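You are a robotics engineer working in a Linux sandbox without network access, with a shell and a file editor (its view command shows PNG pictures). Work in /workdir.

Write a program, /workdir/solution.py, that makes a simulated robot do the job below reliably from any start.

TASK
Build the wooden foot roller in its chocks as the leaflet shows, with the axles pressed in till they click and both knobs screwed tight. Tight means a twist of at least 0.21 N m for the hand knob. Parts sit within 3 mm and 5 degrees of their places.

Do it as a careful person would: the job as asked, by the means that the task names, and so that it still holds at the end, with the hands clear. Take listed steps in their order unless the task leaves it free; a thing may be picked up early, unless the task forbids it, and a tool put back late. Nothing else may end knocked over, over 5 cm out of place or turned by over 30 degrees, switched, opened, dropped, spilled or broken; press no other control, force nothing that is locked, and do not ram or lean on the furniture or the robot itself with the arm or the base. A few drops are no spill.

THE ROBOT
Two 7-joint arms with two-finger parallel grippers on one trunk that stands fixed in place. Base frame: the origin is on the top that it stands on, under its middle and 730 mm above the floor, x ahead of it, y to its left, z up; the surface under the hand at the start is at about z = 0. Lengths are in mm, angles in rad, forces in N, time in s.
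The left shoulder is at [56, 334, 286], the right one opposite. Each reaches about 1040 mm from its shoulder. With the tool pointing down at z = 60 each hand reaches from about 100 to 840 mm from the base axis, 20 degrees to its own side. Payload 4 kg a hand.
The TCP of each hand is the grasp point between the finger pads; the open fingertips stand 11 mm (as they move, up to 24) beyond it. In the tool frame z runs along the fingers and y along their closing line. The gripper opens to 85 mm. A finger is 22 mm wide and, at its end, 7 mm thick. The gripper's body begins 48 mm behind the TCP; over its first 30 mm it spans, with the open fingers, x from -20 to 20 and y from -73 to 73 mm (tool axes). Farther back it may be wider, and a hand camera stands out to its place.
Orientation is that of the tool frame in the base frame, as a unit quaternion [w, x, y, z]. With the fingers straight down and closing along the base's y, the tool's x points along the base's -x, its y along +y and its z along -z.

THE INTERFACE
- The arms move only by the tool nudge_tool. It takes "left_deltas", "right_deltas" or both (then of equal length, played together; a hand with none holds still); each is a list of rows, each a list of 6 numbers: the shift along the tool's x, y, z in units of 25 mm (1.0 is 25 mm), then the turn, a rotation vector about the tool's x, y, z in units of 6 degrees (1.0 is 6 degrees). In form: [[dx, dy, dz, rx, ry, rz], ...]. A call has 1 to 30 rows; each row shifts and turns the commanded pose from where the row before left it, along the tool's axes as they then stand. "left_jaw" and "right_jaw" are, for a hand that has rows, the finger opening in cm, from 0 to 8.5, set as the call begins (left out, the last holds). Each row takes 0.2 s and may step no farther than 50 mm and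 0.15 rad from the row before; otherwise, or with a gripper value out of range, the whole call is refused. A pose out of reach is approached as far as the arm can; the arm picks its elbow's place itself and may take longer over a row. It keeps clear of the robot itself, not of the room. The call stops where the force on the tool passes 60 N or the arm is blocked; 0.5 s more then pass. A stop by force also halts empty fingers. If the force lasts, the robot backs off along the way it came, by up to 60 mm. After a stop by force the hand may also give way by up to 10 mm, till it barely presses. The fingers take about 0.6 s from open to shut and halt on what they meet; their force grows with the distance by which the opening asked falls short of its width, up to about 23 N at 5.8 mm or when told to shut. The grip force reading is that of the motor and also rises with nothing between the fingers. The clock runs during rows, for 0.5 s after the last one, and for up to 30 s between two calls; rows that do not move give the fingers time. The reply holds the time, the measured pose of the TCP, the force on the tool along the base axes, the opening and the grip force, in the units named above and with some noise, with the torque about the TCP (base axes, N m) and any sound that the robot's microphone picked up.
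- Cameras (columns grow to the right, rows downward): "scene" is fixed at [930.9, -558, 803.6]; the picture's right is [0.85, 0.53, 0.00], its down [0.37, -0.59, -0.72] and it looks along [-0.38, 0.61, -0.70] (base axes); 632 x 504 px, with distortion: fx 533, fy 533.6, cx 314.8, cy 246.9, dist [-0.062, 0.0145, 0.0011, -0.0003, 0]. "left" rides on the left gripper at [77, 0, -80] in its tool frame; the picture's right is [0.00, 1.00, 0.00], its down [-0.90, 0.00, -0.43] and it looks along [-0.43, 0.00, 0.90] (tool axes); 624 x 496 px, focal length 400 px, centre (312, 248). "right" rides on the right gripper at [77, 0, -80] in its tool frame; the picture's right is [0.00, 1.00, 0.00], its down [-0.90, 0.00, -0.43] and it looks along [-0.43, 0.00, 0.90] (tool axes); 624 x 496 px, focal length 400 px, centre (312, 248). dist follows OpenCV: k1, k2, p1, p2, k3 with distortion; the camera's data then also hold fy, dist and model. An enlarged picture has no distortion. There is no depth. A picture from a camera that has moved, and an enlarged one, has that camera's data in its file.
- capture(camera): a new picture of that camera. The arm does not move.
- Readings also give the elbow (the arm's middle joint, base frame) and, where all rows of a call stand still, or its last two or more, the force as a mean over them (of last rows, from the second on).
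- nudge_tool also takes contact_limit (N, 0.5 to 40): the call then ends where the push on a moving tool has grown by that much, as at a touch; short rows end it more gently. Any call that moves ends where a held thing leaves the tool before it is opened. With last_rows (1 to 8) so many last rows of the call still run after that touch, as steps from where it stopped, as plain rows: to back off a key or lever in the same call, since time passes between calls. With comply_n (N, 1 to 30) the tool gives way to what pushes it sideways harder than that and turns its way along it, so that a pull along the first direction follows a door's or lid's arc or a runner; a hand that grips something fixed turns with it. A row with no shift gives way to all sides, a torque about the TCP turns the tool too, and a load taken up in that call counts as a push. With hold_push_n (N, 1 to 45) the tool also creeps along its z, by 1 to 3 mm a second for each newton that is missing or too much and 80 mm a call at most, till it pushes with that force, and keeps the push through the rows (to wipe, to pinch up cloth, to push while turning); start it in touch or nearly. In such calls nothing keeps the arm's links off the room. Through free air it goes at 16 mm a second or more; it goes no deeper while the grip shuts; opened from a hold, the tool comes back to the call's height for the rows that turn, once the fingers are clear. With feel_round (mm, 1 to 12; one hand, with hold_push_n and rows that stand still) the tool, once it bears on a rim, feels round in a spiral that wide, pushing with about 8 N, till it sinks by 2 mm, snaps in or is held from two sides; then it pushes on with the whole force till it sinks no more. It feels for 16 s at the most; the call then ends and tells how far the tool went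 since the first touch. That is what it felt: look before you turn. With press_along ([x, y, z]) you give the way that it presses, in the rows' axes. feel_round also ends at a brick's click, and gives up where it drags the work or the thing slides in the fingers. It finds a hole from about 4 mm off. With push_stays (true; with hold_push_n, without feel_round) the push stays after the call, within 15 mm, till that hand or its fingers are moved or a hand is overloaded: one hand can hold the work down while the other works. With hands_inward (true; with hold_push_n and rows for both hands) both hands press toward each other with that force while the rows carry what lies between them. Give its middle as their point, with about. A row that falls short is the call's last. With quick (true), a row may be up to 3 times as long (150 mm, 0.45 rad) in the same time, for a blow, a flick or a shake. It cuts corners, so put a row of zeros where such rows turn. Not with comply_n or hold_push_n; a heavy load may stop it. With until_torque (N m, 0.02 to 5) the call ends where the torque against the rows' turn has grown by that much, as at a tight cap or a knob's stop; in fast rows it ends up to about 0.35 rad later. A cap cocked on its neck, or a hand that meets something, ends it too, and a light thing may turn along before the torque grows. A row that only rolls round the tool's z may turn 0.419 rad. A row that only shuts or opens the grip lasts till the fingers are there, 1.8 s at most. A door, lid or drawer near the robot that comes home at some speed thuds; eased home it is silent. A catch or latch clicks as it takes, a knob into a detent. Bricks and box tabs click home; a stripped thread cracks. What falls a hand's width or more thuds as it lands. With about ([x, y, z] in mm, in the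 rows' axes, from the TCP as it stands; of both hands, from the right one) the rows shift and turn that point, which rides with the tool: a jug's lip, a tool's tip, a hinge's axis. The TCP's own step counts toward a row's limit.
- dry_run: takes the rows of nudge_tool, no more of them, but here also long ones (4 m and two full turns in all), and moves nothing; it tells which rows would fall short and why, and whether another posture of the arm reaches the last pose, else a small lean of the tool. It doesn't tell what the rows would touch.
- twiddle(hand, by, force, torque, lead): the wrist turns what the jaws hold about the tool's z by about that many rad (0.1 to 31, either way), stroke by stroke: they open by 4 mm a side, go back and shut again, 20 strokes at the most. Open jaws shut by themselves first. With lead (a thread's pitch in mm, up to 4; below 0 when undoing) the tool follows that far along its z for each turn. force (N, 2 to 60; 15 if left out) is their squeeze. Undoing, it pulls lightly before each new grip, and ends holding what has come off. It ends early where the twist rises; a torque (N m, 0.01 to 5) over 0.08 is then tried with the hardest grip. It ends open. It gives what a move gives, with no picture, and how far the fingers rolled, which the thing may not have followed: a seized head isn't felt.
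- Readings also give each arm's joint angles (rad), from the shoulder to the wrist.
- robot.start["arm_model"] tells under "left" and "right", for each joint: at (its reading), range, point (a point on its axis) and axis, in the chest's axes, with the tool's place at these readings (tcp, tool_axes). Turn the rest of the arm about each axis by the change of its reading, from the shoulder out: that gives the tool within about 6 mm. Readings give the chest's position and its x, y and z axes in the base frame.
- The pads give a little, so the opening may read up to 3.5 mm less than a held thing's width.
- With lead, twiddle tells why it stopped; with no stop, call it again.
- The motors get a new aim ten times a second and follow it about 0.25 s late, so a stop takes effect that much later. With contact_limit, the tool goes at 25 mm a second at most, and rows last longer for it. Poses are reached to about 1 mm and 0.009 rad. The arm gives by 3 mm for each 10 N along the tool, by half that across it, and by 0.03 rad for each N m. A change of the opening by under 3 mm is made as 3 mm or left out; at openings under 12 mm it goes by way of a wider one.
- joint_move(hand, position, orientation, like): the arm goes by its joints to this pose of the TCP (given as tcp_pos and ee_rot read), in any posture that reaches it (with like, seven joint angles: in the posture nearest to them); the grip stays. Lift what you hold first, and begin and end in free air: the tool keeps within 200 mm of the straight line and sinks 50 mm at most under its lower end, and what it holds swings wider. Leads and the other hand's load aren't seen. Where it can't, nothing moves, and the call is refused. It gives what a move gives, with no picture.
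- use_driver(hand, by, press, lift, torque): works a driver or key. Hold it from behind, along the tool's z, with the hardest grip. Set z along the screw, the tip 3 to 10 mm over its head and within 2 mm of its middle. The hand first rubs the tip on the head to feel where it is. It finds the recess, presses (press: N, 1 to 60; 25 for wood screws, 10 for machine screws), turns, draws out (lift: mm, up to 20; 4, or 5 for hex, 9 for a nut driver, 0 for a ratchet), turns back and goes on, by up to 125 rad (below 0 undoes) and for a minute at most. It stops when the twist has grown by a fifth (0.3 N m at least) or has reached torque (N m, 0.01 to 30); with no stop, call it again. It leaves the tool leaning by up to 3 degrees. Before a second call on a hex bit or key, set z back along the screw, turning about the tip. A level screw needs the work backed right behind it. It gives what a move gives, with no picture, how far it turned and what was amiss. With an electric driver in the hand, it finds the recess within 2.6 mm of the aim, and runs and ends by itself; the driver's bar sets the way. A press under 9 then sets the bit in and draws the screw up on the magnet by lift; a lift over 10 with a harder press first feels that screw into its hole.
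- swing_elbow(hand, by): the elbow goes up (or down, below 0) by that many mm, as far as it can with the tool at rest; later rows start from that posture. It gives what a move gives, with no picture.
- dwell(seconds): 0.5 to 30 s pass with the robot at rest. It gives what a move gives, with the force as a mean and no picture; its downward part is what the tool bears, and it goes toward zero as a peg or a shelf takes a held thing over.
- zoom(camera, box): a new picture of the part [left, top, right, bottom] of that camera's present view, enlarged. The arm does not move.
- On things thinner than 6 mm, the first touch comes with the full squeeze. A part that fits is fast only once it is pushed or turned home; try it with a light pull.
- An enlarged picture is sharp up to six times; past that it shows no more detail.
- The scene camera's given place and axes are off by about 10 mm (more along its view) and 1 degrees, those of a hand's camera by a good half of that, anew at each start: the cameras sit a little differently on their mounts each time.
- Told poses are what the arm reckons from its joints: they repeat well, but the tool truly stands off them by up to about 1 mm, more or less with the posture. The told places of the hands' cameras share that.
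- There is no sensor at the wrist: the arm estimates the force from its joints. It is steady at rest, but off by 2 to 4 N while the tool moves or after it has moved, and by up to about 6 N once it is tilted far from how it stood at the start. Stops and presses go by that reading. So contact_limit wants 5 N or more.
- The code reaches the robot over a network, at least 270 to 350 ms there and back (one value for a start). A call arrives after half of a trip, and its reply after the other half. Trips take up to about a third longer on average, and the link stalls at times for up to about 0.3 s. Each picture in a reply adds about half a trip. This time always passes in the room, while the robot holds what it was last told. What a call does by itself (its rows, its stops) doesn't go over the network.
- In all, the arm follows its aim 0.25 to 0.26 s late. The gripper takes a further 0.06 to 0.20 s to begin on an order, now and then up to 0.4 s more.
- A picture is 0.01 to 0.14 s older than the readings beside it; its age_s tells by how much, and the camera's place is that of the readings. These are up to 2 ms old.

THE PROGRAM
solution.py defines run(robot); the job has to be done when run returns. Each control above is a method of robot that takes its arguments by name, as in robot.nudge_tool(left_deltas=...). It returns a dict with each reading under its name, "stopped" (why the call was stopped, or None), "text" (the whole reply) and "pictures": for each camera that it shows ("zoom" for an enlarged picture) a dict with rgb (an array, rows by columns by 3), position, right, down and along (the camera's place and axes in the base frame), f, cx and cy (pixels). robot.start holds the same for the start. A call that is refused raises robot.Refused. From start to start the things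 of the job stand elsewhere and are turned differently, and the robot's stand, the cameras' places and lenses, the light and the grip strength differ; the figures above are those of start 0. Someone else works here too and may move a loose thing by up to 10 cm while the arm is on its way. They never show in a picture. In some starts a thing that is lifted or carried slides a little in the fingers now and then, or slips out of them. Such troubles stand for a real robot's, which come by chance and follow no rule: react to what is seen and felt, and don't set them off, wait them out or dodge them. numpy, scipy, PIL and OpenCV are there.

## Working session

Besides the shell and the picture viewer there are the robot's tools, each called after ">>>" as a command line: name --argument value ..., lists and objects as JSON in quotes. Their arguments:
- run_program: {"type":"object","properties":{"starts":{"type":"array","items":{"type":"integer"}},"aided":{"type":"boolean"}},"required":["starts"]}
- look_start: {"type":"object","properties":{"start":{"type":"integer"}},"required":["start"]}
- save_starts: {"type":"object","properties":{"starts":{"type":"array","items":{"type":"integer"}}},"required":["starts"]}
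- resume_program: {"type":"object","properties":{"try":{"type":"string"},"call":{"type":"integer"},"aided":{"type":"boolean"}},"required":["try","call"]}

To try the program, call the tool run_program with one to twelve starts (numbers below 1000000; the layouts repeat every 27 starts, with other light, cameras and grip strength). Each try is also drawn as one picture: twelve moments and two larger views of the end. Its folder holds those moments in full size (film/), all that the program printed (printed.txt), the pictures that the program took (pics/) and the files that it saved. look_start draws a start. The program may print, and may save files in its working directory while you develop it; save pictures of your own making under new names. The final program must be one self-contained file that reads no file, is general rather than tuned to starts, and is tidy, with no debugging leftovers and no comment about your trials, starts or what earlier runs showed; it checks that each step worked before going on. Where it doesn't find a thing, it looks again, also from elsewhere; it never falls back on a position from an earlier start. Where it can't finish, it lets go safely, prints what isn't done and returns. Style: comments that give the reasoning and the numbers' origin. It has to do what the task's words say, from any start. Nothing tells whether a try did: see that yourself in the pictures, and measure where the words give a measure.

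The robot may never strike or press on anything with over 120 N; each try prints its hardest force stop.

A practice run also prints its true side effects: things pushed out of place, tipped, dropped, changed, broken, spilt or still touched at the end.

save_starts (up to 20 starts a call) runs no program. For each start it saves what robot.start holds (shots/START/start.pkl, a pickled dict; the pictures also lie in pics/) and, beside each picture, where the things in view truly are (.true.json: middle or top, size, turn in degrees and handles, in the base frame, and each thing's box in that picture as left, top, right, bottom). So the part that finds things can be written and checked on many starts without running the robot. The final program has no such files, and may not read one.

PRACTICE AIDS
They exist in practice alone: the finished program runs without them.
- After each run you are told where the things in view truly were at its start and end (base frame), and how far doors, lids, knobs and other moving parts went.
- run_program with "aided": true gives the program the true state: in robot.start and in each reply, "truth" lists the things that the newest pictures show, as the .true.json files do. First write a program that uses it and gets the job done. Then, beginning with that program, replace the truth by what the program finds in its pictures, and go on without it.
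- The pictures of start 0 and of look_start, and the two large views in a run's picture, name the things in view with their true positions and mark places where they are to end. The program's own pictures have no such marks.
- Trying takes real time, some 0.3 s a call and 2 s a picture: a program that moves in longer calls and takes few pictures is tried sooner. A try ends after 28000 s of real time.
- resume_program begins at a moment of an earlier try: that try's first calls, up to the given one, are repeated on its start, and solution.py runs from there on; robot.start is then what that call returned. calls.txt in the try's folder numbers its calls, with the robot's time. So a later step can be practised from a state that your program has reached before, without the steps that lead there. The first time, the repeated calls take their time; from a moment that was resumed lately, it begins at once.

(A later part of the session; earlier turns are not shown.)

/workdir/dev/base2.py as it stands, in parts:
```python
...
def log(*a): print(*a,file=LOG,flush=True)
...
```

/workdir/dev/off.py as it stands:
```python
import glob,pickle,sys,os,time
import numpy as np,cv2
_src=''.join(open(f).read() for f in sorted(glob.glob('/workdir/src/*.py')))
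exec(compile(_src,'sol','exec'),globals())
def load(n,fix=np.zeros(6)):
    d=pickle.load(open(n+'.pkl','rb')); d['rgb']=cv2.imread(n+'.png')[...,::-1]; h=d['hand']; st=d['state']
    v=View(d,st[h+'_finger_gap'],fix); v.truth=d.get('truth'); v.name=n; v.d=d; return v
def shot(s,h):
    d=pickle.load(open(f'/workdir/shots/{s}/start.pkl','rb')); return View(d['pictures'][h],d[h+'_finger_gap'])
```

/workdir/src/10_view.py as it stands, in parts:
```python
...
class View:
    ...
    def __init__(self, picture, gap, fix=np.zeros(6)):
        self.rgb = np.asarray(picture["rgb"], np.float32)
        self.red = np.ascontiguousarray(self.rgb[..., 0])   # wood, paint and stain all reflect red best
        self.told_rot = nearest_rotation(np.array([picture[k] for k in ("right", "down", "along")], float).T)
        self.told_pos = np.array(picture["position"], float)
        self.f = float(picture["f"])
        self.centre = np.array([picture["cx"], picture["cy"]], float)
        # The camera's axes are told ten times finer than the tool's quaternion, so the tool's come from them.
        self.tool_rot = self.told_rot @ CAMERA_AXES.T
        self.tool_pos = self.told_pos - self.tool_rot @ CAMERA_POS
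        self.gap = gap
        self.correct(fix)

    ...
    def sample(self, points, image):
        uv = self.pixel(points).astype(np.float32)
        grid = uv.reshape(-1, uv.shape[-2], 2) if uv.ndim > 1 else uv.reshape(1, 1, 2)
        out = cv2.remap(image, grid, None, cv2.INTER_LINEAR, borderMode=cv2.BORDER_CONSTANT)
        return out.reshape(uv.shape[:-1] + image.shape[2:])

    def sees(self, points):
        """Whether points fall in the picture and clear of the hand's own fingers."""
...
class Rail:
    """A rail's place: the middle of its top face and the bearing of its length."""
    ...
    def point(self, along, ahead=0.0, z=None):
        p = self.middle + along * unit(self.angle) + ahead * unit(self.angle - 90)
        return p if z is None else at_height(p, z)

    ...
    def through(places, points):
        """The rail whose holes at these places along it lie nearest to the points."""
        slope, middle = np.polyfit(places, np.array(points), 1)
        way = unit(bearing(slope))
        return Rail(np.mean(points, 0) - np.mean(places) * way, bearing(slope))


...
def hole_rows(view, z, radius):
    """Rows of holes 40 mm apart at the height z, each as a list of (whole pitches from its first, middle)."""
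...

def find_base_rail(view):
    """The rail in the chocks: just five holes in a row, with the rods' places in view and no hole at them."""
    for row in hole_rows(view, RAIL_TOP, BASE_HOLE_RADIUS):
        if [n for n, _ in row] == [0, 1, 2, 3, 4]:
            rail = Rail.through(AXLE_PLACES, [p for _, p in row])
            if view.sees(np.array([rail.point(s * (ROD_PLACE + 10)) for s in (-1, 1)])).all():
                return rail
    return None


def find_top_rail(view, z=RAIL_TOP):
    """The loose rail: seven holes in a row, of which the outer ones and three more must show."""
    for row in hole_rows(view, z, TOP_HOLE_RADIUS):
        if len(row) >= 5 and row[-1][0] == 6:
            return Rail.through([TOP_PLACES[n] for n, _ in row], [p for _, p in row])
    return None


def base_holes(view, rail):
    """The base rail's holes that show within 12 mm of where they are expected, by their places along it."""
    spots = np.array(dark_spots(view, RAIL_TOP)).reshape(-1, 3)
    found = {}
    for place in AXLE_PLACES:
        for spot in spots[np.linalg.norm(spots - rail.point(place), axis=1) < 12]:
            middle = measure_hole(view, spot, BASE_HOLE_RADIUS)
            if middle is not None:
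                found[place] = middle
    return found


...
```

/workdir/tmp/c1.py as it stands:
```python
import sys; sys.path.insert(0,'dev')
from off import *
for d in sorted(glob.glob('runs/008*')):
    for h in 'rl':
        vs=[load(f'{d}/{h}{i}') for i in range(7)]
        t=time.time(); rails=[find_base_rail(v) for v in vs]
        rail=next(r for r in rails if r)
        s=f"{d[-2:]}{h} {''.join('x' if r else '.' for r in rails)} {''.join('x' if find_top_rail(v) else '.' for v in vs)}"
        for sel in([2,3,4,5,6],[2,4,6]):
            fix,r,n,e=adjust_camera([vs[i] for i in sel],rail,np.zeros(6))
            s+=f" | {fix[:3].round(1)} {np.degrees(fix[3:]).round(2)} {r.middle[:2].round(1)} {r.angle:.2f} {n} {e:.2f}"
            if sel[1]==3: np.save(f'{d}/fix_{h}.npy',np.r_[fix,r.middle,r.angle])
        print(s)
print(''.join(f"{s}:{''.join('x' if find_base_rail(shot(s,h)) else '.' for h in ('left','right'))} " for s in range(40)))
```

View /workdir/start0/pics/000_scene.png

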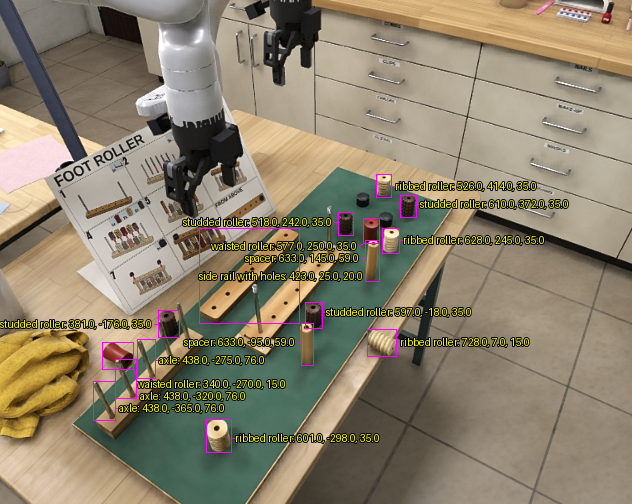

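```bash
cd /workdir; python3 tools_m.py tmp/a.png 3 0.8 runs/008_start27/r{0,1,2,3,4,5}.png runs/008_start27/l{0,1,2}.png; cat tools_m.py; head -c 2500 runs/008_start27/log.txt; ls runs/008_start27
```

```text
import cv2,numpy as np,sys
def mont(files,out,cols=3,scale=1.0):
    ims=[cv2.imread(f) for f in files]
    h=max(i.shape[0] for i in ims); w=max(i.shape[1] for i in ims)
    rows=(len(ims)+cols-1)//cols
    M=np.zeros((rows*h,cols*w,3),np.uint8)
    for k,i in enumerate(ims):
        i=i.copy()
        cv2.putText(i,files[k][-28:],(3,14),0,0.5,(0,255,255),1)
        M[k//cols*h:k//cols*h+i.shape[0],k%cols*w:k%cols*w+i.shape[1]]=i
    if scale!=1: M=cv2.resize(M,None,fx=scale,fy=scale,interpolation=cv2.INTER_AREA if scale<1 else cv2.INTER_CUBIC)
    cv2.imwrite(out,M)
if __name__=='__main__':
    mont(sys.argv[4:],sys.argv[1],int(sys.argv[2]),float(sys.argv[3]))
2.8 l go [423. 445. 340.] -0 0 -> [422.9, 443.6, 340.3] F[-0.8, 1.7, -0.1] M[-0.31, -0.14, 0.15] gap 85.1 g0.0 J[-1.2, 0.4, -1.2, 1.5, 0.4, 1.5, 3.1] []
4.8 r go [ 393. -305.  330.] 0 0 -> [392.7, -305.2, 330.0] F[0.5, -0.2, -1.2] M[0.01, -0.03, 0.0] gap 85.1 g0.0 J[-0.5, 0.1, -0.6, 1.7, 0.1, 1.4, 3.0] []
7.3 r go [ 523. -305.  300.] 0 0 -> [523.5, -304.5, 299.2] F[-1.7, -1.2, -1.4] M[0.28, -0.25, 0.27] gap 85.1 g0.0 J[-0.3, 0.4, -0.6, 1.4, 0.2, 1.4, 2.9] []
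10.1 r go [523. -85. 300.] 0 0 -> [522.6, -84.5, 300.2] F[-0.9, -0.5, -0.3] M[0.03, -0.12, 0.03] gap 85.1 g0.1 J[0.2, 0.6, -0.6, 1.2, 0.3, 1.5, 2.4] []
12.4 r go [403. -85. 330.] 0 0 -> [402.3, -84.9, 329.9] F[-0.7, 0.3, -0.6] M[-0.06, -0.06, 0.05] gap 85.1 g0.0 J[0.2, 0.3, -0.6, 1.5, 0.2, 1.4, 2.3] []
15.2 r go [503.  25. 220.] 0 0 -> [502.6, 25.1, 219.7] F[-0.9, -0.1, -1.0] M[0.01, -0.3, -0.18] gap 85.1 g0.2 J[0.4, 0.7, -0.6, 1.1, 0.4, 1.3, 2.2] []
18.7 r go [533.  25. 220.] -65 0 -> [532.9, 25.2, 219.6] F[0.7, -1.2, -1.3] M[0.17, 0.09, -0.03] gap 85.1 g0.1 J[0.5, 0.8, -0.3, 1.0, 0.2, 1.4, 1.2] []
21.5 r go [533. -15. 200.] -110 0 -> [532.7, -15.2, 200.1] F[0.3, -0.1, -0.1] M[0.0, -0.02, -0.11] gap 85.1 g0.1 J[0.5, 0.7, -0.1, 1.2, 0.1, 1.2, 0.6] []
25.8 r go [ 423. -395.  340.] 0 0 -> [423.1, -395.9, 340.5] F[-0.3, 1.7, -0.2] M[-0.28, 0.02, -0.08] gap 85.1 g0.0 J[-1.0, 0.3, -1.1, 1.6, 0.3, 1.4, 3.0] []
28.2 l go [393. 355. 330.] 0 0 -> [393.3, 355.5, 329.8] F[-0.4, 1.8, -0.5] M[-0.26, -0.06, -0.01] gap 85.1 g0.0 J[-1.2, 0.4, -1.5, 1.7, 0.4, 1.4, 2.8] []
30.6 l go [523. 355. 300.] 0 0 -> [523.3, 354.8, 299.7] F[-1.0, 0.1, -0.4] M[0.05, -0.09, 0.01] gap 85.1 g0.0 J[-0.7, 0.6, -1.2, 1.4, 0.6, 1.5, 2.7] []
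33.4 l go [523. 135. 300.] 0 0 -> [522.8, 134.7, 299.8] F[-1.0, 1.0, -0.7] M[-0.16, -0.06, -0.03] gap 85.1 g0.0 J[-0.1, 0.7, -1.1, 1.2, 0.6, 1.5, 2.3] []
35.7 l go [403. 135. 330.] 0 0 -> [403.2, 135.5, 329.5] F[-0.8, -0.9, 1.2] M[0.17, -0.01, -0.11] gap 85.1 g0.0 J[-0.3, 0.4, -1.2, 1.5, 0.4, 1.5, 2.2] []
38.3 l go [503.  25. 220.] 0 0 -> [502.6, 25.1, 219.4] F[-0.4, 0.2, 0.6] M[-0.17, 0.1, 0.09] gap 85.1 g0.1 J[0.1, 0.8, -1.0, 1.3, 0.7, 1.4, 2.1] []
41.8 l go [533.  25. 220.] 65 0 -> [532.9, 25.0, 220.1] F[-1.2, 0.7, 0.3] M[-0.1, -0.09, 0.06] gap 85.1 g0.0 J[0.2, 0.8, -0.7, 1.2, 0.5, 1.4, 1.1] []
44.7 l go [533.  65. 200.] 110 0 -> [532.6, 64.8, 200.4] F[-0.9, 0.3, 0.5] M[-0.21, -0.06, -0.11] gap 85.1 g0.1 J[0.2, 0.7, -0.5, 1.3, 0.4, 1.2, 0.4] []
46.5 l go [532.9  64.9 280. ] 110 0 -> [532.9, 64.8, 28calls.txt
film
film.png
fix_l.npy
fix_r.npy
l0.pkl
l0.png
l1.pkl
l1.png
l2.pkl
l2.png
l3.pkl
l3.png
l4.pkl
l4.png
l5.pkl
l5.png
l6.pkl
l6.png
log.txt
p0_0.pkl
p0_0.png
p0_1.pkl
p0_1.png
p0_2.pkl
p0_2.png
p0_3.pkl
p0_3.png
p0_4.pkl
p0_4.png
p1_0.pkl
p1_0.png
p1_1.pkl
p1_1.png
p1_2.pkl
p1_2.png
p1_3.pkl
p1_3.png
p1_4.pkl
p1_4.png
p2_0.pkl
p2_0.png
p2_1.pkl
p2_1.png
p2_2.pkl
p2_2.png
p2_3.pkl
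p2_3.png
p2_4.pkl
p2_4.png
p3_0.pkl
p3_0.png
p3_1.pkl
p3_1.png
p3_2.pkl
p3_2.png
p3_3.pkl
p3_3.png
p3_4.pkl
p3_4.png
pics
printed.txt
r0.pkl
r0.png
r1.pkl
r1.png
r2.pkl
r2.png
r3.pkl
r3.png
r4.pkl
r4.png
r5.pkl
r5.png
r6.pkl
r6.png
solution.py
```

View /workdir/tmp/a.png

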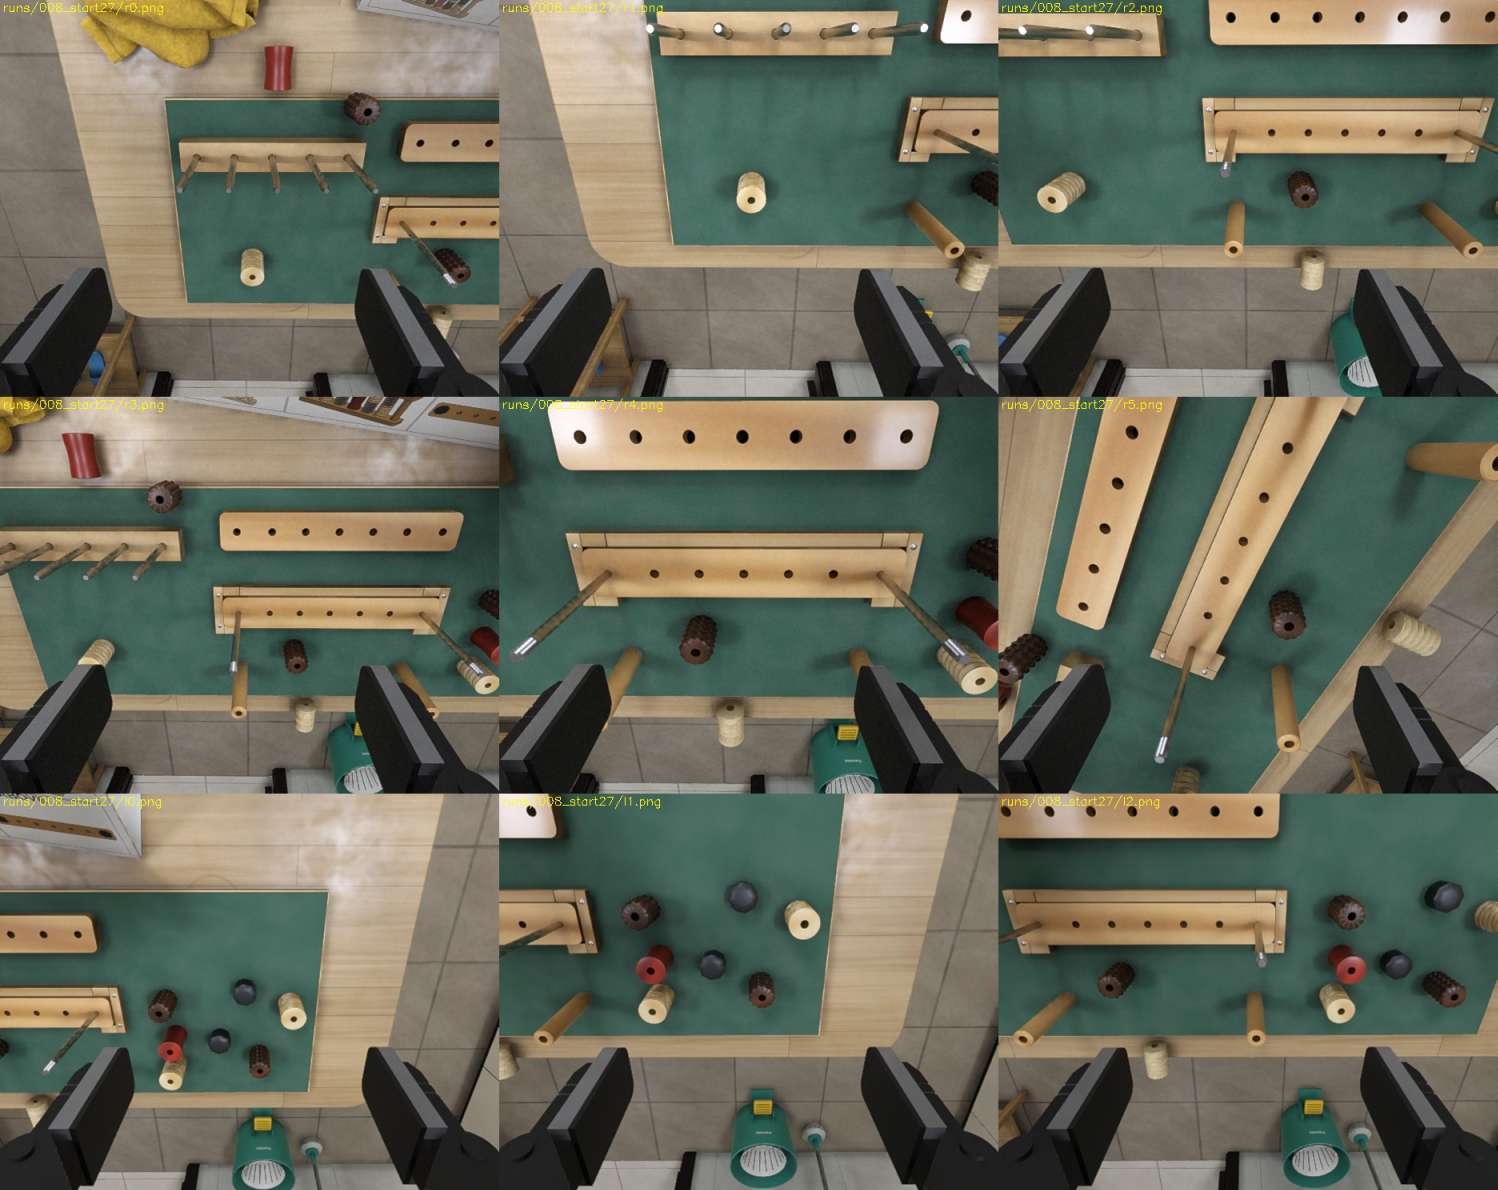

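```bash
cd /workdir; cat dev/e4.py | head -50; cut -c1-260 runs/007_start2/printed.txt | tail -45; ls runs/007_start2 runs/006_start4 | head -60
```

```text
def run(robot):
    x=X(robot); h='left'
    p,R=x.pose(h); cmd=p.copy(); R=down(0)
    def mv(d,n=1,hold=0,tag=''):
        nonlocal cmd
        d=np.array(d,float); row=list(R.T@d/n/25)+[0,0,0]
        x.call('nudge_tool',left_deltas=[row]*n+[[0]*6]*hold); cmd=cmd+d
        p,Rm=x.pose(h); print(f"{x.last['time']:.1f}",d,hold,'err',(p-cmd).round(1),np.degrees(Rot.from_matrix(Rm@R.T).as_rotvec()).round(2),x.last[h+'_ft_force'])
    mv(np.array([530,100,220])-cmd,8)
    for i in range(3):
        x.call('dwell',seconds=0.5); print((x.pose(h)[0]-cmd).round(1),x.last[h+'_ft_force'])
    for d in([20,0,0],[-20,0,0],[20,0,0],[-20,0,0],[0,20,0],[0,-20,0],[0,20,0],[0,-20,0],[0,0,20],[0,0,-20],[0,0,20],[0,0,-20]): mv(d)
    for d in([20,0,0],[-20,0,0],[0,20,0],[0,-20,0],[0,0,20],[0,0,-20]): mv(d,2,4)
    for i in range(5): mv([0.3,0,0])
    for i in range(5): mv([0,0.3,0])
    for i in range(3): mv([0,0,0])
    for i in range(5): mv([0,0,-3])
    for i in range(6):
        mv([5,5,5]); t=cmd.copy()
        for k in range(3):
            mv(t-x.pose(h)[0]); print('   to target',(x.pose(h)[0]-t).round(1))
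48.0 [ 0.  0. -3.] 0 err [0.3 0.  0.7] [-0.11 -0.11 -0.11] [1.3, -2.0, -0.9]
49.0 [ 0.  0. -3.] 0 err [0.4 0.  0.5] [-0.11 -0.11  0.  ] [0.1, -1.8, -0.2]
50.1 [ 0.  0. -3.] 0 err [ 0.6 -0.2  0.2] [-0.11 -0.11  0.  ] [0.4, -1.1, -0.3]
51.2 [5. 5. 5.] 0 err [ 0.3 -0.3  1.3] [-0.11 -0.11 -0.11] [-0.3, -0.8, -0.7]
52.3 [-0.3  0.3 -1.3] 0 err [ 0.5 -0.4  0.8] [-0.11 -0.11  0.  ] [-0.3, -0.7, -1.4]
   to target [ 0.2 -0.1 -0.5]
53.3 [-0.2  0.1  0.5] 0 err [ 0.7 -0.6  0.4] [-0.11 -0.11  0.  ] [-0.3, -0.7, -1.4]
   to target [ 0.2 -0.2 -0.4]
54.4 [-0.2  0.2  0.4] 0 err [ 0.1 -0.5  0.9] [-0.11 -0.11  0.  ] [0.6, -1.1, -1.3]
   to target [-0.6  0.1  0.5]
55.4 [5. 5. 5.] 0 err [-0.2 -0.6  0.6] [-0.11 -0.11 -0.11] [2.4, -0.5, -1.7]
56.5 [ 0.2  0.6 -0.6] 0 err [ 0.5 -0.3  0.9] [-0.11 -0.11  0.  ] [2.5, -0.6, -1.3]
   to target [0.7 0.3 0.3]
57.6 [-0.7 -0.3 -0.3] 0 err [ 0.5 -1.   0.9] [-0.11 -0.11 -0.11] [2.0, -1.0, -1.0]
   to target [ 0.  -0.7  0. ]
58.6 [-9.09494702e-13  7.00000000e-01  0.00000000e+00] 0 err [-0.2 -0.6  1.2] [-0.11 -0.11  0.  ] [1.9, -0.8, -1.2]
   to target [-0.7  0.4  0.3]
59.6 [5. 5. 5.] 0 err [ 0.  -0.3  0.5] [-0.11 -0.11 -0.11] [1.0, 0.1, -1.1]
60.7 [-3.75166564e-12  3.00000000e-01 -5.00000000e-01] 0 err [ 0.1 -0.3  0.7] [-0.11 -0.11 -0.11] [1.2, 0.1, -1.1]
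   to target [0.1 0.  0.2]
61.7 [-1.00000000e-01 -2.55795385e-13 -2.00000000e-01] 0 err [ 0.2 -0.3  1. ] [-0.11 -0.11  0.  ] [1.2, 0.1, -1.2]
   to target [0.1 0.  0.3]
62.8 [-1.00000000e-01 -2.55795385e-13 -3.00000000e-01] 0 err [ 0.3 -0.3  1.3] [-0.11 -0.11  0.  ] [1.2, 0.1, -1.2]
   to target [0.1 0.  0.3]
63.9 [5. 5. 5.] 0 err [-0.3 -0.5  1.1] [-0.11 -0.11 -0.11] [1.1, 0.9, -1.0]
64.9 [ 0.3  0.5 -1.1] 0 err [ 0.  -0.2  0.6] [-0.11 -0.11  0.  ] [1.5, 0.3, -0.4]
   to target [ 0.3  0.3 -0.5]
65.9 [-0.3 -0.3  0.5] 0 err [0.2 0.  0.3] [-0.11 -0.11 -0.11] [1.5, 0.3, -0.3]
   to target [ 0.2  0.2 -0.3]
67.0 [-0.2 -0.2  0.3] 0 err [-0.2 -0.5  0.9] [-0.11 -0.11 -0.11] [1.5, 0.8, -0.6]
   to target [-0.4 -0.5  0.6]
68.0 [5. 5. 5.] 0 err [-0.3 -0.5  0.9] [-0.11 -0.11  0.  ] [2.2, 1.2, -1.1]
69.0 [ 0.3  0.5 -0.9] 0 err [ 0.1 -0.1  0.5] [-0.11 -0.11  0.  ] [0.9, 1.9, -1.1]
   to target [ 0.4  0.4 -0.4]
70.1 [-0.4 -0.4  0.4] 0 err [-0.3 -0.8  1.3] [-0.11 -0.11 -0.11] [0.7, 1.9, -0.7]
   to target [-0.4 -0.7  0.8]
71.1 [ 0.4  0.7 -0.8] 0 err [ 0.4 -0.7  1. ] [-0.11 -0.11  0.  ] [0.2, 1.6, -0.3]
   to target [ 0.7  0.1 -0.3]
72.2 [5. 5. 5.] 0 err [ 0.2 -0.4  0.9] [-0.11 -0.11  0.  ] [0.9, 1.2, -1.4]
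73.3 [-0.2  0.4 -0.9] 0 err [ 0.2 -0.6  0.8] [-0.11 -0.11  0.  ] [0.4, 0.7, -1.3]
   to target [ 0.  -0.2 -0.1]
74.3 [-2.41129783e-10  2.00000000e-01  1.00000000e-01] 0 err [ 0.1 -0.8  0.5] [-0.11 -0.11 -0.11] [0.4, 0.7, -1.3]
   to target [-0.1 -0.2 -0.3]
75.5 [0.1 0.2 0.3] 0 err [-0.1 -0.5  0.8] [-0.11 -0.11 -0.11] [0.1, 0.6, -1.6]
   to target [-0.2  0.3  0.3]
runs/006_start4:
a0_0.pkl
a0_0.png
a0_1.pkl
a0_1.png
a0_2.pkl
a0_2.png
a0_3.pkl
a0_3.png
a0_4.pkl
a0_4.png
a0_5.pkl
a0_5.png
a0_6.pkl
a0_6.png
a0_7.pkl
a0_7.png
a0_8.pkl
a0_8.png
a1_0.pkl
a1_0.png
a1_1.pkl
a1_1.png
a1_2.pkl
a1_2.png
a1_3.pkl
a1_3.png
a1_4.pkl
a1_4.png
a1_5.pkl
a1_5.png
a1_6.pkl
a1_6.png
a1_7.pkl
a1_7.png
a1_8.pkl
a1_8.png
calls.txt
film
film.png
pics
printed.txt
solution.py

runs/007_start2:
calls.txt
film
film.png
pics
printed.txt
solution.py
```

```bash
cd /workdir; cat dev/e3.py; cut -c1-230 runs/006_start4/printed.txt | head -60; python3 tools_m.py tmp/a.png 3 0.8 runs/006_start4/a0_{0,1,2,3,4,5,6,7,8}.png
```

```text
def run(robot):
    x=X(robot)
    sc=robot.start['pictures']['scene']
    def px(P):
        q=np.array(P)-sc['position']; d=q@sc['along']
        return np.array([q@sc['right']/d*sc['f']+sc['cx'],q@sc['down']/d*sc['f']+sc['cy']])
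    def zs(P,name,w=60):
        u,v=px(P); x.snap('scene',name,[u-w,v-w*.8,u+w,v+w*.8])
    h='right'
    x.go('left',[450,400,330],down(0))
    for i,(ya,k) in enumerate([(-135,2),(-180,1)]):
        R=down(-90)
        x.go(h,[437.7,ya,200],R,jaw=30)
        x.go(h,[437.7,ya,125],R,hold=2); x.snap(h,f'a{i}_0')
        x.go(h,[437.7,ya,125],R,jaw=0,hold=4); x.snap(h,f'a{i}_1')
        x.go(h,[437.7,ya,200],R,step=15); 
        x.go(h,[437.7,ya,290],R); x.snap(h,f'a{i}_2')
        x.go(h,[532,75+40*k,290],R)
        x.go(h,[532,75+40*k,143],R,hold=2); x.snap(h,f'a{i}_3'); zs([532,75+40*k,30],f'a{i}_4',30)
        r=x.go(h,[532+i*1.5,75+40*k,141],R)
        r=x.go(h,[532+i*1.5,75+40*k,120],R,step=3,contact_limit=8); print(r['text'][-400:])
        zs([532,75+40*k,30],f'a{i}_5',30)
        r=x.call('nudge_tool',right_deltas=[[0]*6]*10,hold_push_n=25,**({'feel_round':4} if i else {})); x.rep(h,'push')
        r=x.call('nudge_tool',right_deltas=[[0]*6]*10,hold_push_n=40); x.rep(h,'push')
        x.snap(h,f'a{i}_6'); zs([532,75+40*k,90],f'a{i}_7',60)
        p=x.pose(h)[0]
        x.go(h,p,R,jaw=30,hold=3)
        x.go(h,[p[0],p[1],220],R); x.snap(h,f'a{i}_8')
2.4 left go [450 400 330] -> [450.1, 399.6, 329.6] F[0.3, 0.7, -1.4] M[-0.23, -0.01, -0.13] gap 85.3 g0.0 stop=None ["left joints allow a turn about the tool's z of: [0.698, -6.283]"] pics=[]
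5.7 right go [ 437.7 -135.   200. ] -> [437.2, -134.9, 200.1] F[0.9, 1.1, -0.7] M[-0.15, 0.14, 0.06] gap 30.4 g0.0 stop=None ["right joints allow a turn about the tool's z of: [5.236, -3.142]"] pics=[]
7.2 right go [ 437.7 -135.   125. ] -> [438.1, -134.3, 125.0] F[0.4, -0.4, 0.6] M[0.04, 0.12, 0.03] gap 30.4 g0.0 stop=None ["right joints allow a turn about the tool's z of: [5.236, -3.142]"] pics=[]
9.7 right go [ 437.7 -135.   125. ] -> [438.1, -135.4, 125.0] F[-1.3, 1.2, 0.2] M[-0.17, -0.18, 0.12] gap 8.0 g20.9 stop=None ["right joints allow a turn about the tool's z of: [5.236, -3.142]"] pics=[]
12.3 right go [ 437.7 -135.   200. ] -> [437.7, -134.9, 200.4] F[0.6, 0.0, -1.1] M[0.15, 0.14, -0.02] gap 8.0 g20.6 stop=None ["right joints allow a turn about the tool's z of: [5.236, -3.142]"] pics=[]
13.9 right go [ 437.7 -135.   290. ] -> [437.5, -134.4, 290.4] F[-0.4, 0.5, -0.6] M[-0.12, 0.01, 0.06] gap 8.0 g21.1 stop=None ["right joints allow a turn about the tool's z of: [4.189, -2.967]"] pics=[]
17.4 right go [532 155 290] -> [527.9, 143.1, 287.9] F[0.1, 0.2, -0.8] M[-0.07, 0.03, 0.14] gap 8.0 g20.5 stop=None ['right hand out of reach, approached as far as the arm can: row 8 (row 8: joint 4 at its end (1 is at the shoulde
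19.7 right go [532 155 143] -> [531.9, 154.5, 143.3] F[-0.6, 1.1, 0.5] M[-0.36, 0.06, 0.07] gap 8.0 g20.6 stop=None ["right joints allow a turn about the tool's z of: [3.84, -2.618]"] pics=[]
22.0 right go [532. 155. 141.] -> [531.8, 155.3, 140.6] F[-0.5, 0.1, -0.3] M[0.0, -0.06, 0.01] gap 8.0 g21.2 stop=None ["right joints allow a turn about the tool's z of: [3.665, -2.618]"] pics=[]
24.6 right go [532. 155. 120.] -> [532.4, 155.7, 126.1] F[0.5, -1.9, 0.1] M[0.15, 0.1, 0.12] gap 8.0 g20.6 stop=stopped in row 7 (right hand): the force on the tool changed by as much as was asked; the commanded pose now lies on t
71, -0.859, 0.674, 0.777, 1.494, 0.494]
right_elbow: [386.0, -123.9, 453.9]
right joints allow a turn about the tool's z of: [3.84, -2.618]
chest position: [-0.0, 0.1, 285.8]
chest axes: [[1.0, 0.0, 0.0], [0.0, 1.0, 0.0], [0.0, 0.0, 1.0]]
stopped in row 7 (right hand): the force on the tool changed by as much as was asked; the commanded pose now lies on the row's line, as far along as the tool got
28.1 right push -> [532.1, 158.0, 103.7] F[-1.7, 0.3, 16.3] M[-0.07, 0.23, 0.17] gap 8.0 g20.9 stop=None ["right joints allow a turn about the tool's z of: [3.84, -2.618]", 'heard: snap'] pics=[]
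30.9 right push -> [532.7, 159.4, 87.5] F[-7.7, -6.8, 40.4] M[-0.4, 0.79, 0.21] gap 8.0 g20.3 stop=None ["right joints allow a turn about the tool's z of: [3.84, -2.618]"] pics=[]
34.6 right go [532.7 159.4  87.5] -> [536.7, 159.7, 87.8] F[-7.5, -8.7, 39.2] M[0.39, -0.28, 0.03] gap 29.5 g0.0 stop=None ["right joints allow a turn about the tool's z of: [3.84, -2.618]"] pics=[]
36.4 right go [532.7 159.4 220. ] -> [531.9, 159.4, 189.7] F[0.6, -0.5, 0.6] M[-0.07, 0.13, 0.23] gap 29.5 g0.1 stop=None ["right joints allow a turn about the tool's z of: [3.665, -2.443]"] pics=[]
40.7 right go [ 437.7 -180.   200. ] -> [438.2, -180.0, 200.2] F[-0.9, 0.5, 0.7] M[-0.13, 0.0, 0.09] gap 29.5 g0.1 stop=None ["right joints allow a turn about the tool's z of: [4.363, -2.967]"] pics=[]
43.1 right go [ 437.7 -180.   125. ] -> [437.6, -180.1, 124.5] F[0.0, 0.4, 0.3] M[0.02, 0.0, 0.14] gap 29.5 g0.0 stop=None ["right joints allow a turn about the tool's z of: [5.411, -2.967]"] pics=[]
45.5 right go [ 437.7 -180.   125. ] -> [437.7, -179.8, 125.9] F[0.9, 1.0, 0.6] M[-0.21, 0.11, 0.1] gap 8.0 g20.7 stop=None ["right joints allow a turn about the tool's z of: [5.411, -2.967]"] pics=[]
48.0 right go [ 437.7 -180.   200. ] -> [437.8, -180.4, 200.0] F[0.7, 0.0, -0.5] M[-0.07, 0.15, 0.1] gap 8.0 g20.7 stop=None ["right joints allow a turn about the tool's z of: [4.363, -2.967]"] pics=[]
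49.4 right go [ 437.7 -180.   290. ] -> [437.6, -180.8, 289.9] F[0.2, -0.6, -0.5] M[-0.05, 0.07, 0.0] gap 8.0 g20.2 stop=None ["right joints allow a turn about the tool's z of: [4.189, -2.967]"] pics=[]
52.5 right go [532 115 290] -> [531.1, 116.5, 290.4] F[-0.3, -0.3, 0.1] M[0.04, -0.14, 0.14] gap 8.0 g20.9 stop=None ["right joints allow a turn about the tool's z of: [3.84, -2.443]"] pics=[]
54.7 right go [532 115 143] -> [532.5, 113.7, 142.8] F[-0.3, 0.4, -0.1] M[-0.1, -0.03, 0.12] gap 8.0 g20.8 stop=None ["right joints allow a turn about the tool's z of: [3.84, -2.618]"] pics=[]
57.0 right go [533.5 115.  141. ] -> [533.5, 114.8, 141.2] F[0.1, 0.6, -0.2] M[-0.27, 0.05, 0.02] gap 8.0 g20.7 stop=None ["right joints allow a turn about the tool's z of: [3.84, -2.618]"] pics=[]
58.9 right go [533.5 115.  120. ] -> [533.1, 115.6, 135.9] F[-0.2, -0.5, -0.5] M[0.1, 0.1, 0.18] gap 8.0 g21.4 stop=stopped in row 6 (right hand): the force on the tool changed by as much as was asked; the commanded pose now lies 
 1.1, -0.862, 0.84, 0.754, 1.445, 0.48]
right_elbow: [392.9, -162.8, 481.0]
right joints allow a turn about the tool's z of: [3.84, -2.618]
chest position: [-0.0, 0.1, 285.8]
chest axes: [[1.0, 0.0, 0.0], [0.0, 1.0, 0.0], [0.0, 0.0, 1.0]]
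stopped in row 6 (right hand): the force on the tool changed by as much as was asked; the commanded pose now lies on the row's line, as far along as the tool got
77.5 right push -> [532.8, 115.2, 124.8] F[0.3, 0.6, 8.6] M[-0.14, 0.35, 0.0] gap 8.0 g20.9 stop=None ["right joints allow a turn about the tool's z of: [3.84, -2.618]", 'the right tool went since the first touch: [-0.8, -0.5, -2.
80.3 right push -> [533.0, 117.2, 87.3] F[-8.7, -6.7, 35.8] M[-0.4, 0.43, 0.02] gap 8.0 g20.5 stop=None ["right joints allow a turn about the tool's z of: [4.189, -2.793]", 'heard: snap'] pics=[]
84.2 right go [533.  117.2  87.3] -> [535.8, 117.3, 87.5] F[-5.2, -7.6, 35.3] M[0.18, -0.02, 0.11] gap 30.0 g0.0 stop=None ["right joints allow a turn about the tool's z of: [4.189, -2.618]"] pics=[]
85.8 right go [533.  117.2 220. ] -> [532.8, 118.2, 193.4] F[0.2, -0.3, 1.1] M[0.03, -0.04, 0.1] gap 30.0 g0.1 stop=None ["right joints allow a turn about the tool's z of: [3.84, -2.618]"] pics=[]
```

View /workdir/tmp/a.png

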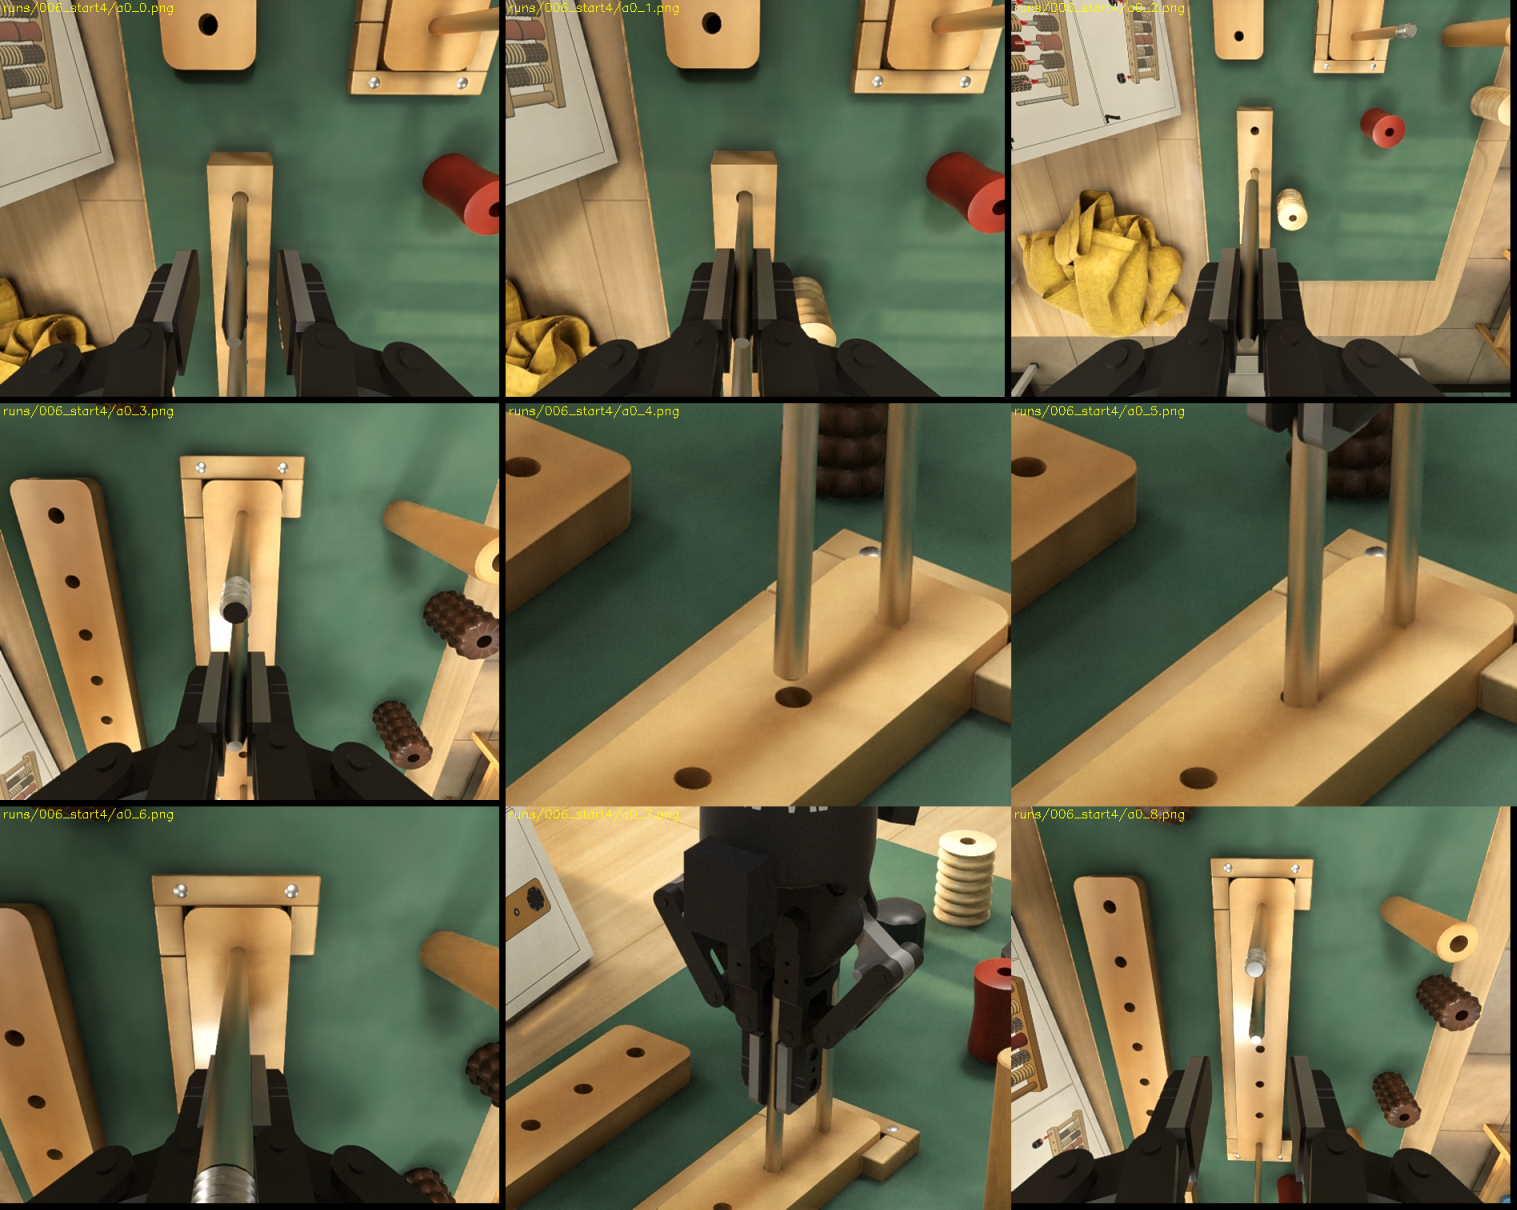

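```bash
cd /workdir; python3 tools_m.py tmp/a.png 6 0.45 $(for s in 1 3 5 6 7 8 9 10 11 12 14 16 17 19 20 21 22 24 25 26 29 35 37 39; do echo shots/$s/pics/000_scene.png; done)
```

```text
(no output)
```

View /workdir/tmp/a.png

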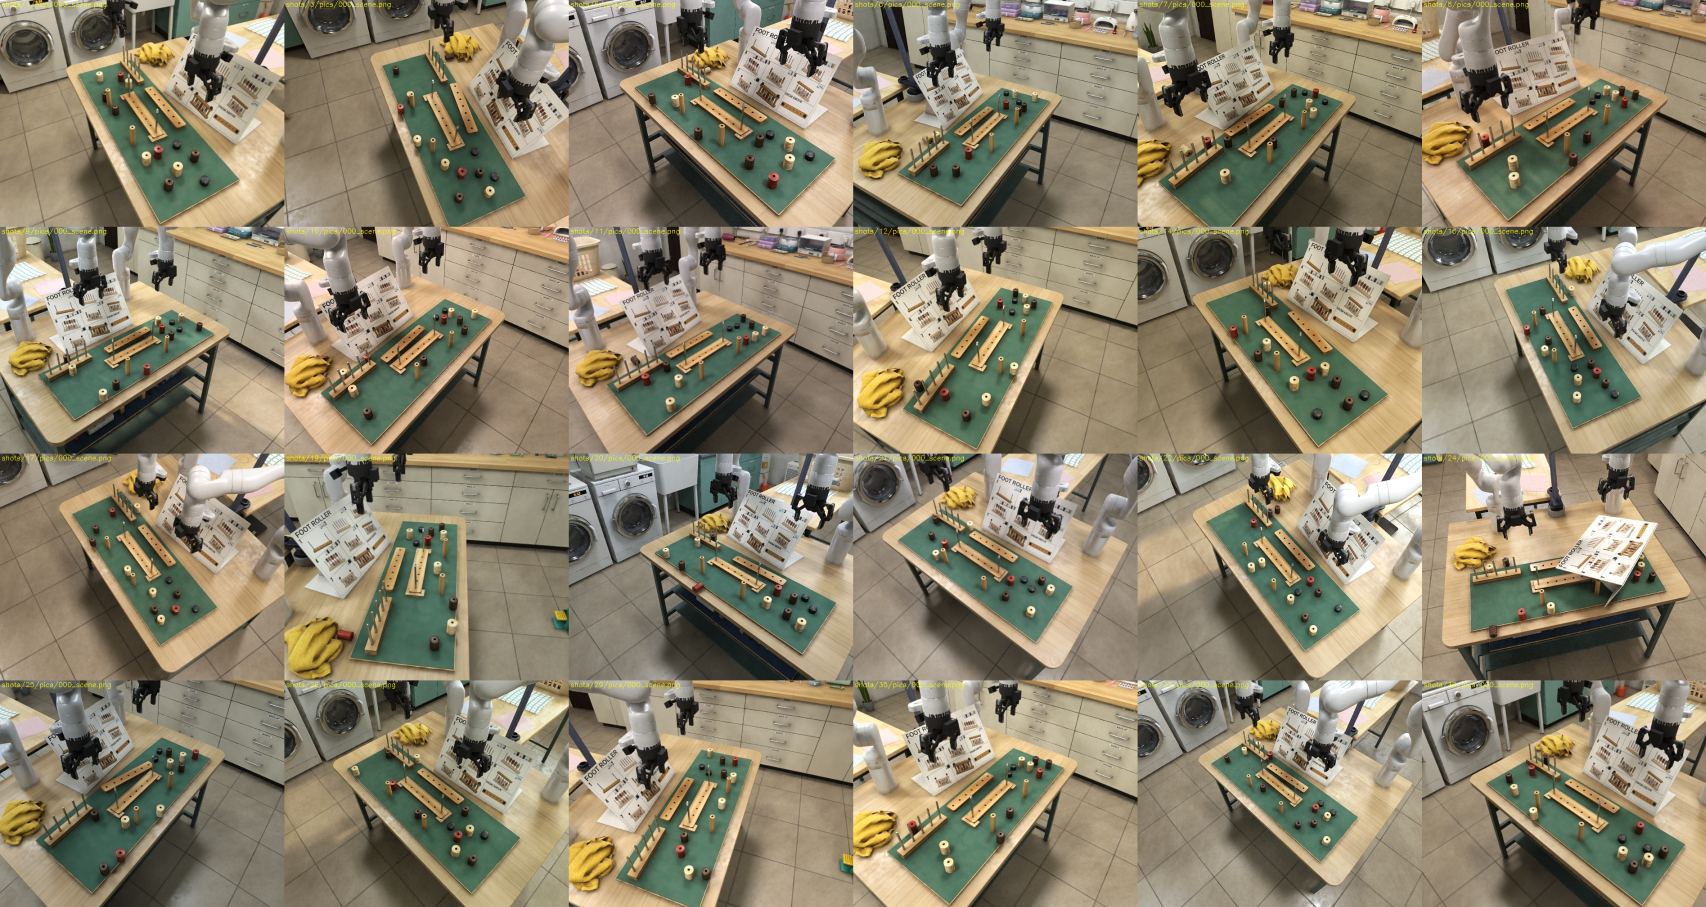

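```bash
cd /workdir; python3 - <<'E'
import re
s=open('src/10_view.py').read()
s=s.replace('''        self.told_rot = nearest''','''        soft = cv2.GaussianBlur(self.rgb, (0, 0), 0.8) + 6.0
        self.green = np.log(soft[..., 1] / soft[..., 0])    # over 0.3 on the mat, under 0 on wood, about 0 on the knobs
        self.told_rot = nearest''')
a=s.index('def find_base_rail'); b=s.index('def find_top_rail')
s=s[:a]+'''def find_base_rail(view):
    """The rail in the chocks: just five holes in a row, and the chocks' wood beside all its four corners."""
    for row in hole_rows(view, RAIL_TOP, BASE_HOLE_RADIUS):
        if [n for n, _ in row] == [0, 1, 2, 3, 4]:
            rail = Rail.through(AXLE_PLACES, [p for _, p in row])
            corners = np.array([rail.point(s, t, 22) for s in (-137, 137) for t in (-29, 29)])
            if view.sees(corners).all() and (view.sample(corners, view.green) < 0.1).all():
                return rail
    return None


'''+s[b:]
s=s.replace('''show within 12 mm of where''','''show within half a pitch of where''').replace('rail.point(place), axis=1) < 12]','rail.point(place), axis=1) < 19]')
open('src/10_view.py','w').write(s)
E
python3 tmp/c1.py
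python3 - <<'E'
import sys; sys.path.insert(0,'/workdir/dev')
from off import *
import pickle
d=pickle.load(open('/workdir/shots/0/start.pkl','rb'))
for j in d['arm_model']['left']['joints'] if 'joints' in d['arm_model']['left'] else d['arm_model']['left'].items(): print(j)
print(d['arm_model']['left'].keys()); print([k for k in d])
E
```

```text
27r ..xxx.. ..xxx.. | [ 7.4 -0.3  5. ] [ 0.02 -0.56 -0.21] [533.1  24.6] 90.03 5 0.07 | [ 7.2 -0.8  4.9] [-0.07 -0.5  -0.3 ] [533.1  24.7] 90.15 3 0.04
27l ..xxx.. ..xxx.. | [-0.6  3.9 -2.5] [0.05 0.4  0.16] [534.2  25. ] 90.02 5 0.13 | [-0.3  2.  -2.7] [-0.32  0.31  0.27] [534.2  24.9] 89.90 3 0.05
30r ..xxx.. ...x..x | [1.4 3.9 2. ] [ 0.18  0.06 -0.35] [532.7 -75. ] 90.08 5 0.08 | [1.5 3.7 2. ] [ 0.15  0.03 -0.31] [532.7 -75. ] 90.04 3 0.05
30l ..xx... ...x... | [ -1.1   4.4 -12.5] [-0.07  0.37  0.52] [533.  -75.8] 89.99 5 0.12 | [ -0.4   4.2 -12.3] [-0.09  0.22  0.63] [532.9 -75.9] 89.86 3 0.05
32r ..xxx.. ...xx.. | [-3.3 -6.2  1.3] [ 0.81  0.2  -0.39] [483.4 -73.9] 90.06 5 0.17 | [-3.  -5.   1.5] [ 1.05  0.09 -0.2 ] [483.4 -74.2] 89.84 3 0.07
32l ..xxx.. ..xxx.. | [ 4.1  4.9 -5.6] [-0.46 -0.47 -0.1 ] [484.2 -75.4] 89.94 5 0.09 | [ 4.3  5.  -5.5] [-0.44 -0.52 -0.05] [484.1 -75.4] 89.87 3 0.08
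33r ..xxx.. ...xx.. | [-0.7  0.6  0.6] [ 0.06 -0.01 -0.15] [533.1 -74.7] 89.97 5 0.11 | [-0.7  0.5  0.6] [ 0.06 -0.01 -0.16] [533.  -74.8] 90.00 3 0.07
33l ..xxx.. ..xxx.x | [-4.5 -6.2 -3.3] [-0.52  0.5  -0.42] [532.7 -73.7] 90.07 5 0.11 | [-4.  -5.5 -2.9] [-0.36  0.4  -0.4 ] [532.6 -73.7] 90.02 3 0.04
34r ..xxx.. ...xx.. | [ 2.9  2.3 -1.9] [-0.63  0.02 -0.25] [533.3 -75.2] 90.03 5 0.11 | [ 2.6  2.8 -1.7] [-0.52  0.06 -0.22] [533.3 -75.2] 90.04 3 0.05
34l ..xxx.. ...xx.x | [ 0.5 -3.  -4.4] [-0.5   0.5  -0.07] [533.6 -75. ] 90.07 5 0.05 | [ 0.4 -2.9 -4.4] [-0.47  0.51 -0.08] [533.6 -75. ] 90.07 3 0.04
47r ..xxx.. ...xx.. | [ 3.1 -4.5 -8.3] [-0.49  0.5  -0.36] [533.4  24.1] 90.03 5 0.07 | [ 3.9 -2.2 -8.2] [-0.08  0.3  -0.15] [533.4  23.9] 89.80 3 0.06
47l ..xxx.. ..xxx.x | [ 4.   8.3 -4.6] [ 0.37 -0.43  0.32] [534.2  24.5] 90.12 5 0.06 | [ 4.5  7.  -4.7] [ 0.12 -0.56  0.46] [534.2  24.4] 89.95 3 0.05
0:xx 1:.. 2:.x 3:.. 4:x. 5:.. 6:.. 7:.. 8:x. 9:.x 10:.. 11:xx 12:.x 13:xx 14:xx 15:.. 16:.. 17:.x 18:.x 19:xx 20:.. 21:.. 22:.. 23:.. 24:.. 25:.. 26:.. 27:.x 28:.. 29:.. 30:.. 31:.. 32:.. 33:.. 34:.. 35:.x 36:.x 37:.. 38:.. 39:.x 
('at', [-0.83863, 0.39183, -1.53414, 1.58633, 0.39008, 1.542, 2.43735])
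('range', [[-3.05433, 3.05433], [-2.19911, 2.19911], [-3.05433, 3.05433], [0.03491, 2.53073], [-3.05433, 3.05433], [-2.04204, 2.04204], [-3.05433, 3.05433]])
('point', [[60.0, 330.0, -128.3], [56.0, 333.6, 0.0], [105.0, 397.6, 194.5], [154.9, 452.8, 391.3], [309.9, 313.4, 387.9], [390.5, 244.7, 384.9], [390.3, 244.3, 217.4]])
('axis', [[0.0, 0.0, -1.0], [-0.7437, 0.6685, 0.0], [0.2553, 0.284, 0.9242], [0.5902, 0.7114, -0.3816], [0.7618, -0.6472, -0.0284], [0.6474, 0.7621, -0.0017], [-0.0008, -0.0015, -1.0]])
('slides', [False, False, False, False, False, False, False])
('tcp', [390.1, 244.1, 75.4])
('tool_axes', [[-1.0, 0.0, 0.0008], [0.0, 1.0, -0.0015], [-0.0008, -0.0015, -1.0]])
dict_keys(['at', 'range', 'point', 'axis', 'slides', 'tcp', 'tool_axes'])
['stopped', 'text', 'time', 'left_tcp_pos', 'left_ee_rot', 'left_ft_force', 'left_moment', 'left_finger_gap', 'left_grasp_force', 'left_joint angles', 'left_elbow', 'right_tcp_pos', 'right_ee_rot', 'right_ft_force', 'right_moment', 'right_finger_gap', 'right_grasp_force', 'right_joint angles', 'right_elbow', 'chest position', 'chest axes', 'pictures', 'arm_model']
```

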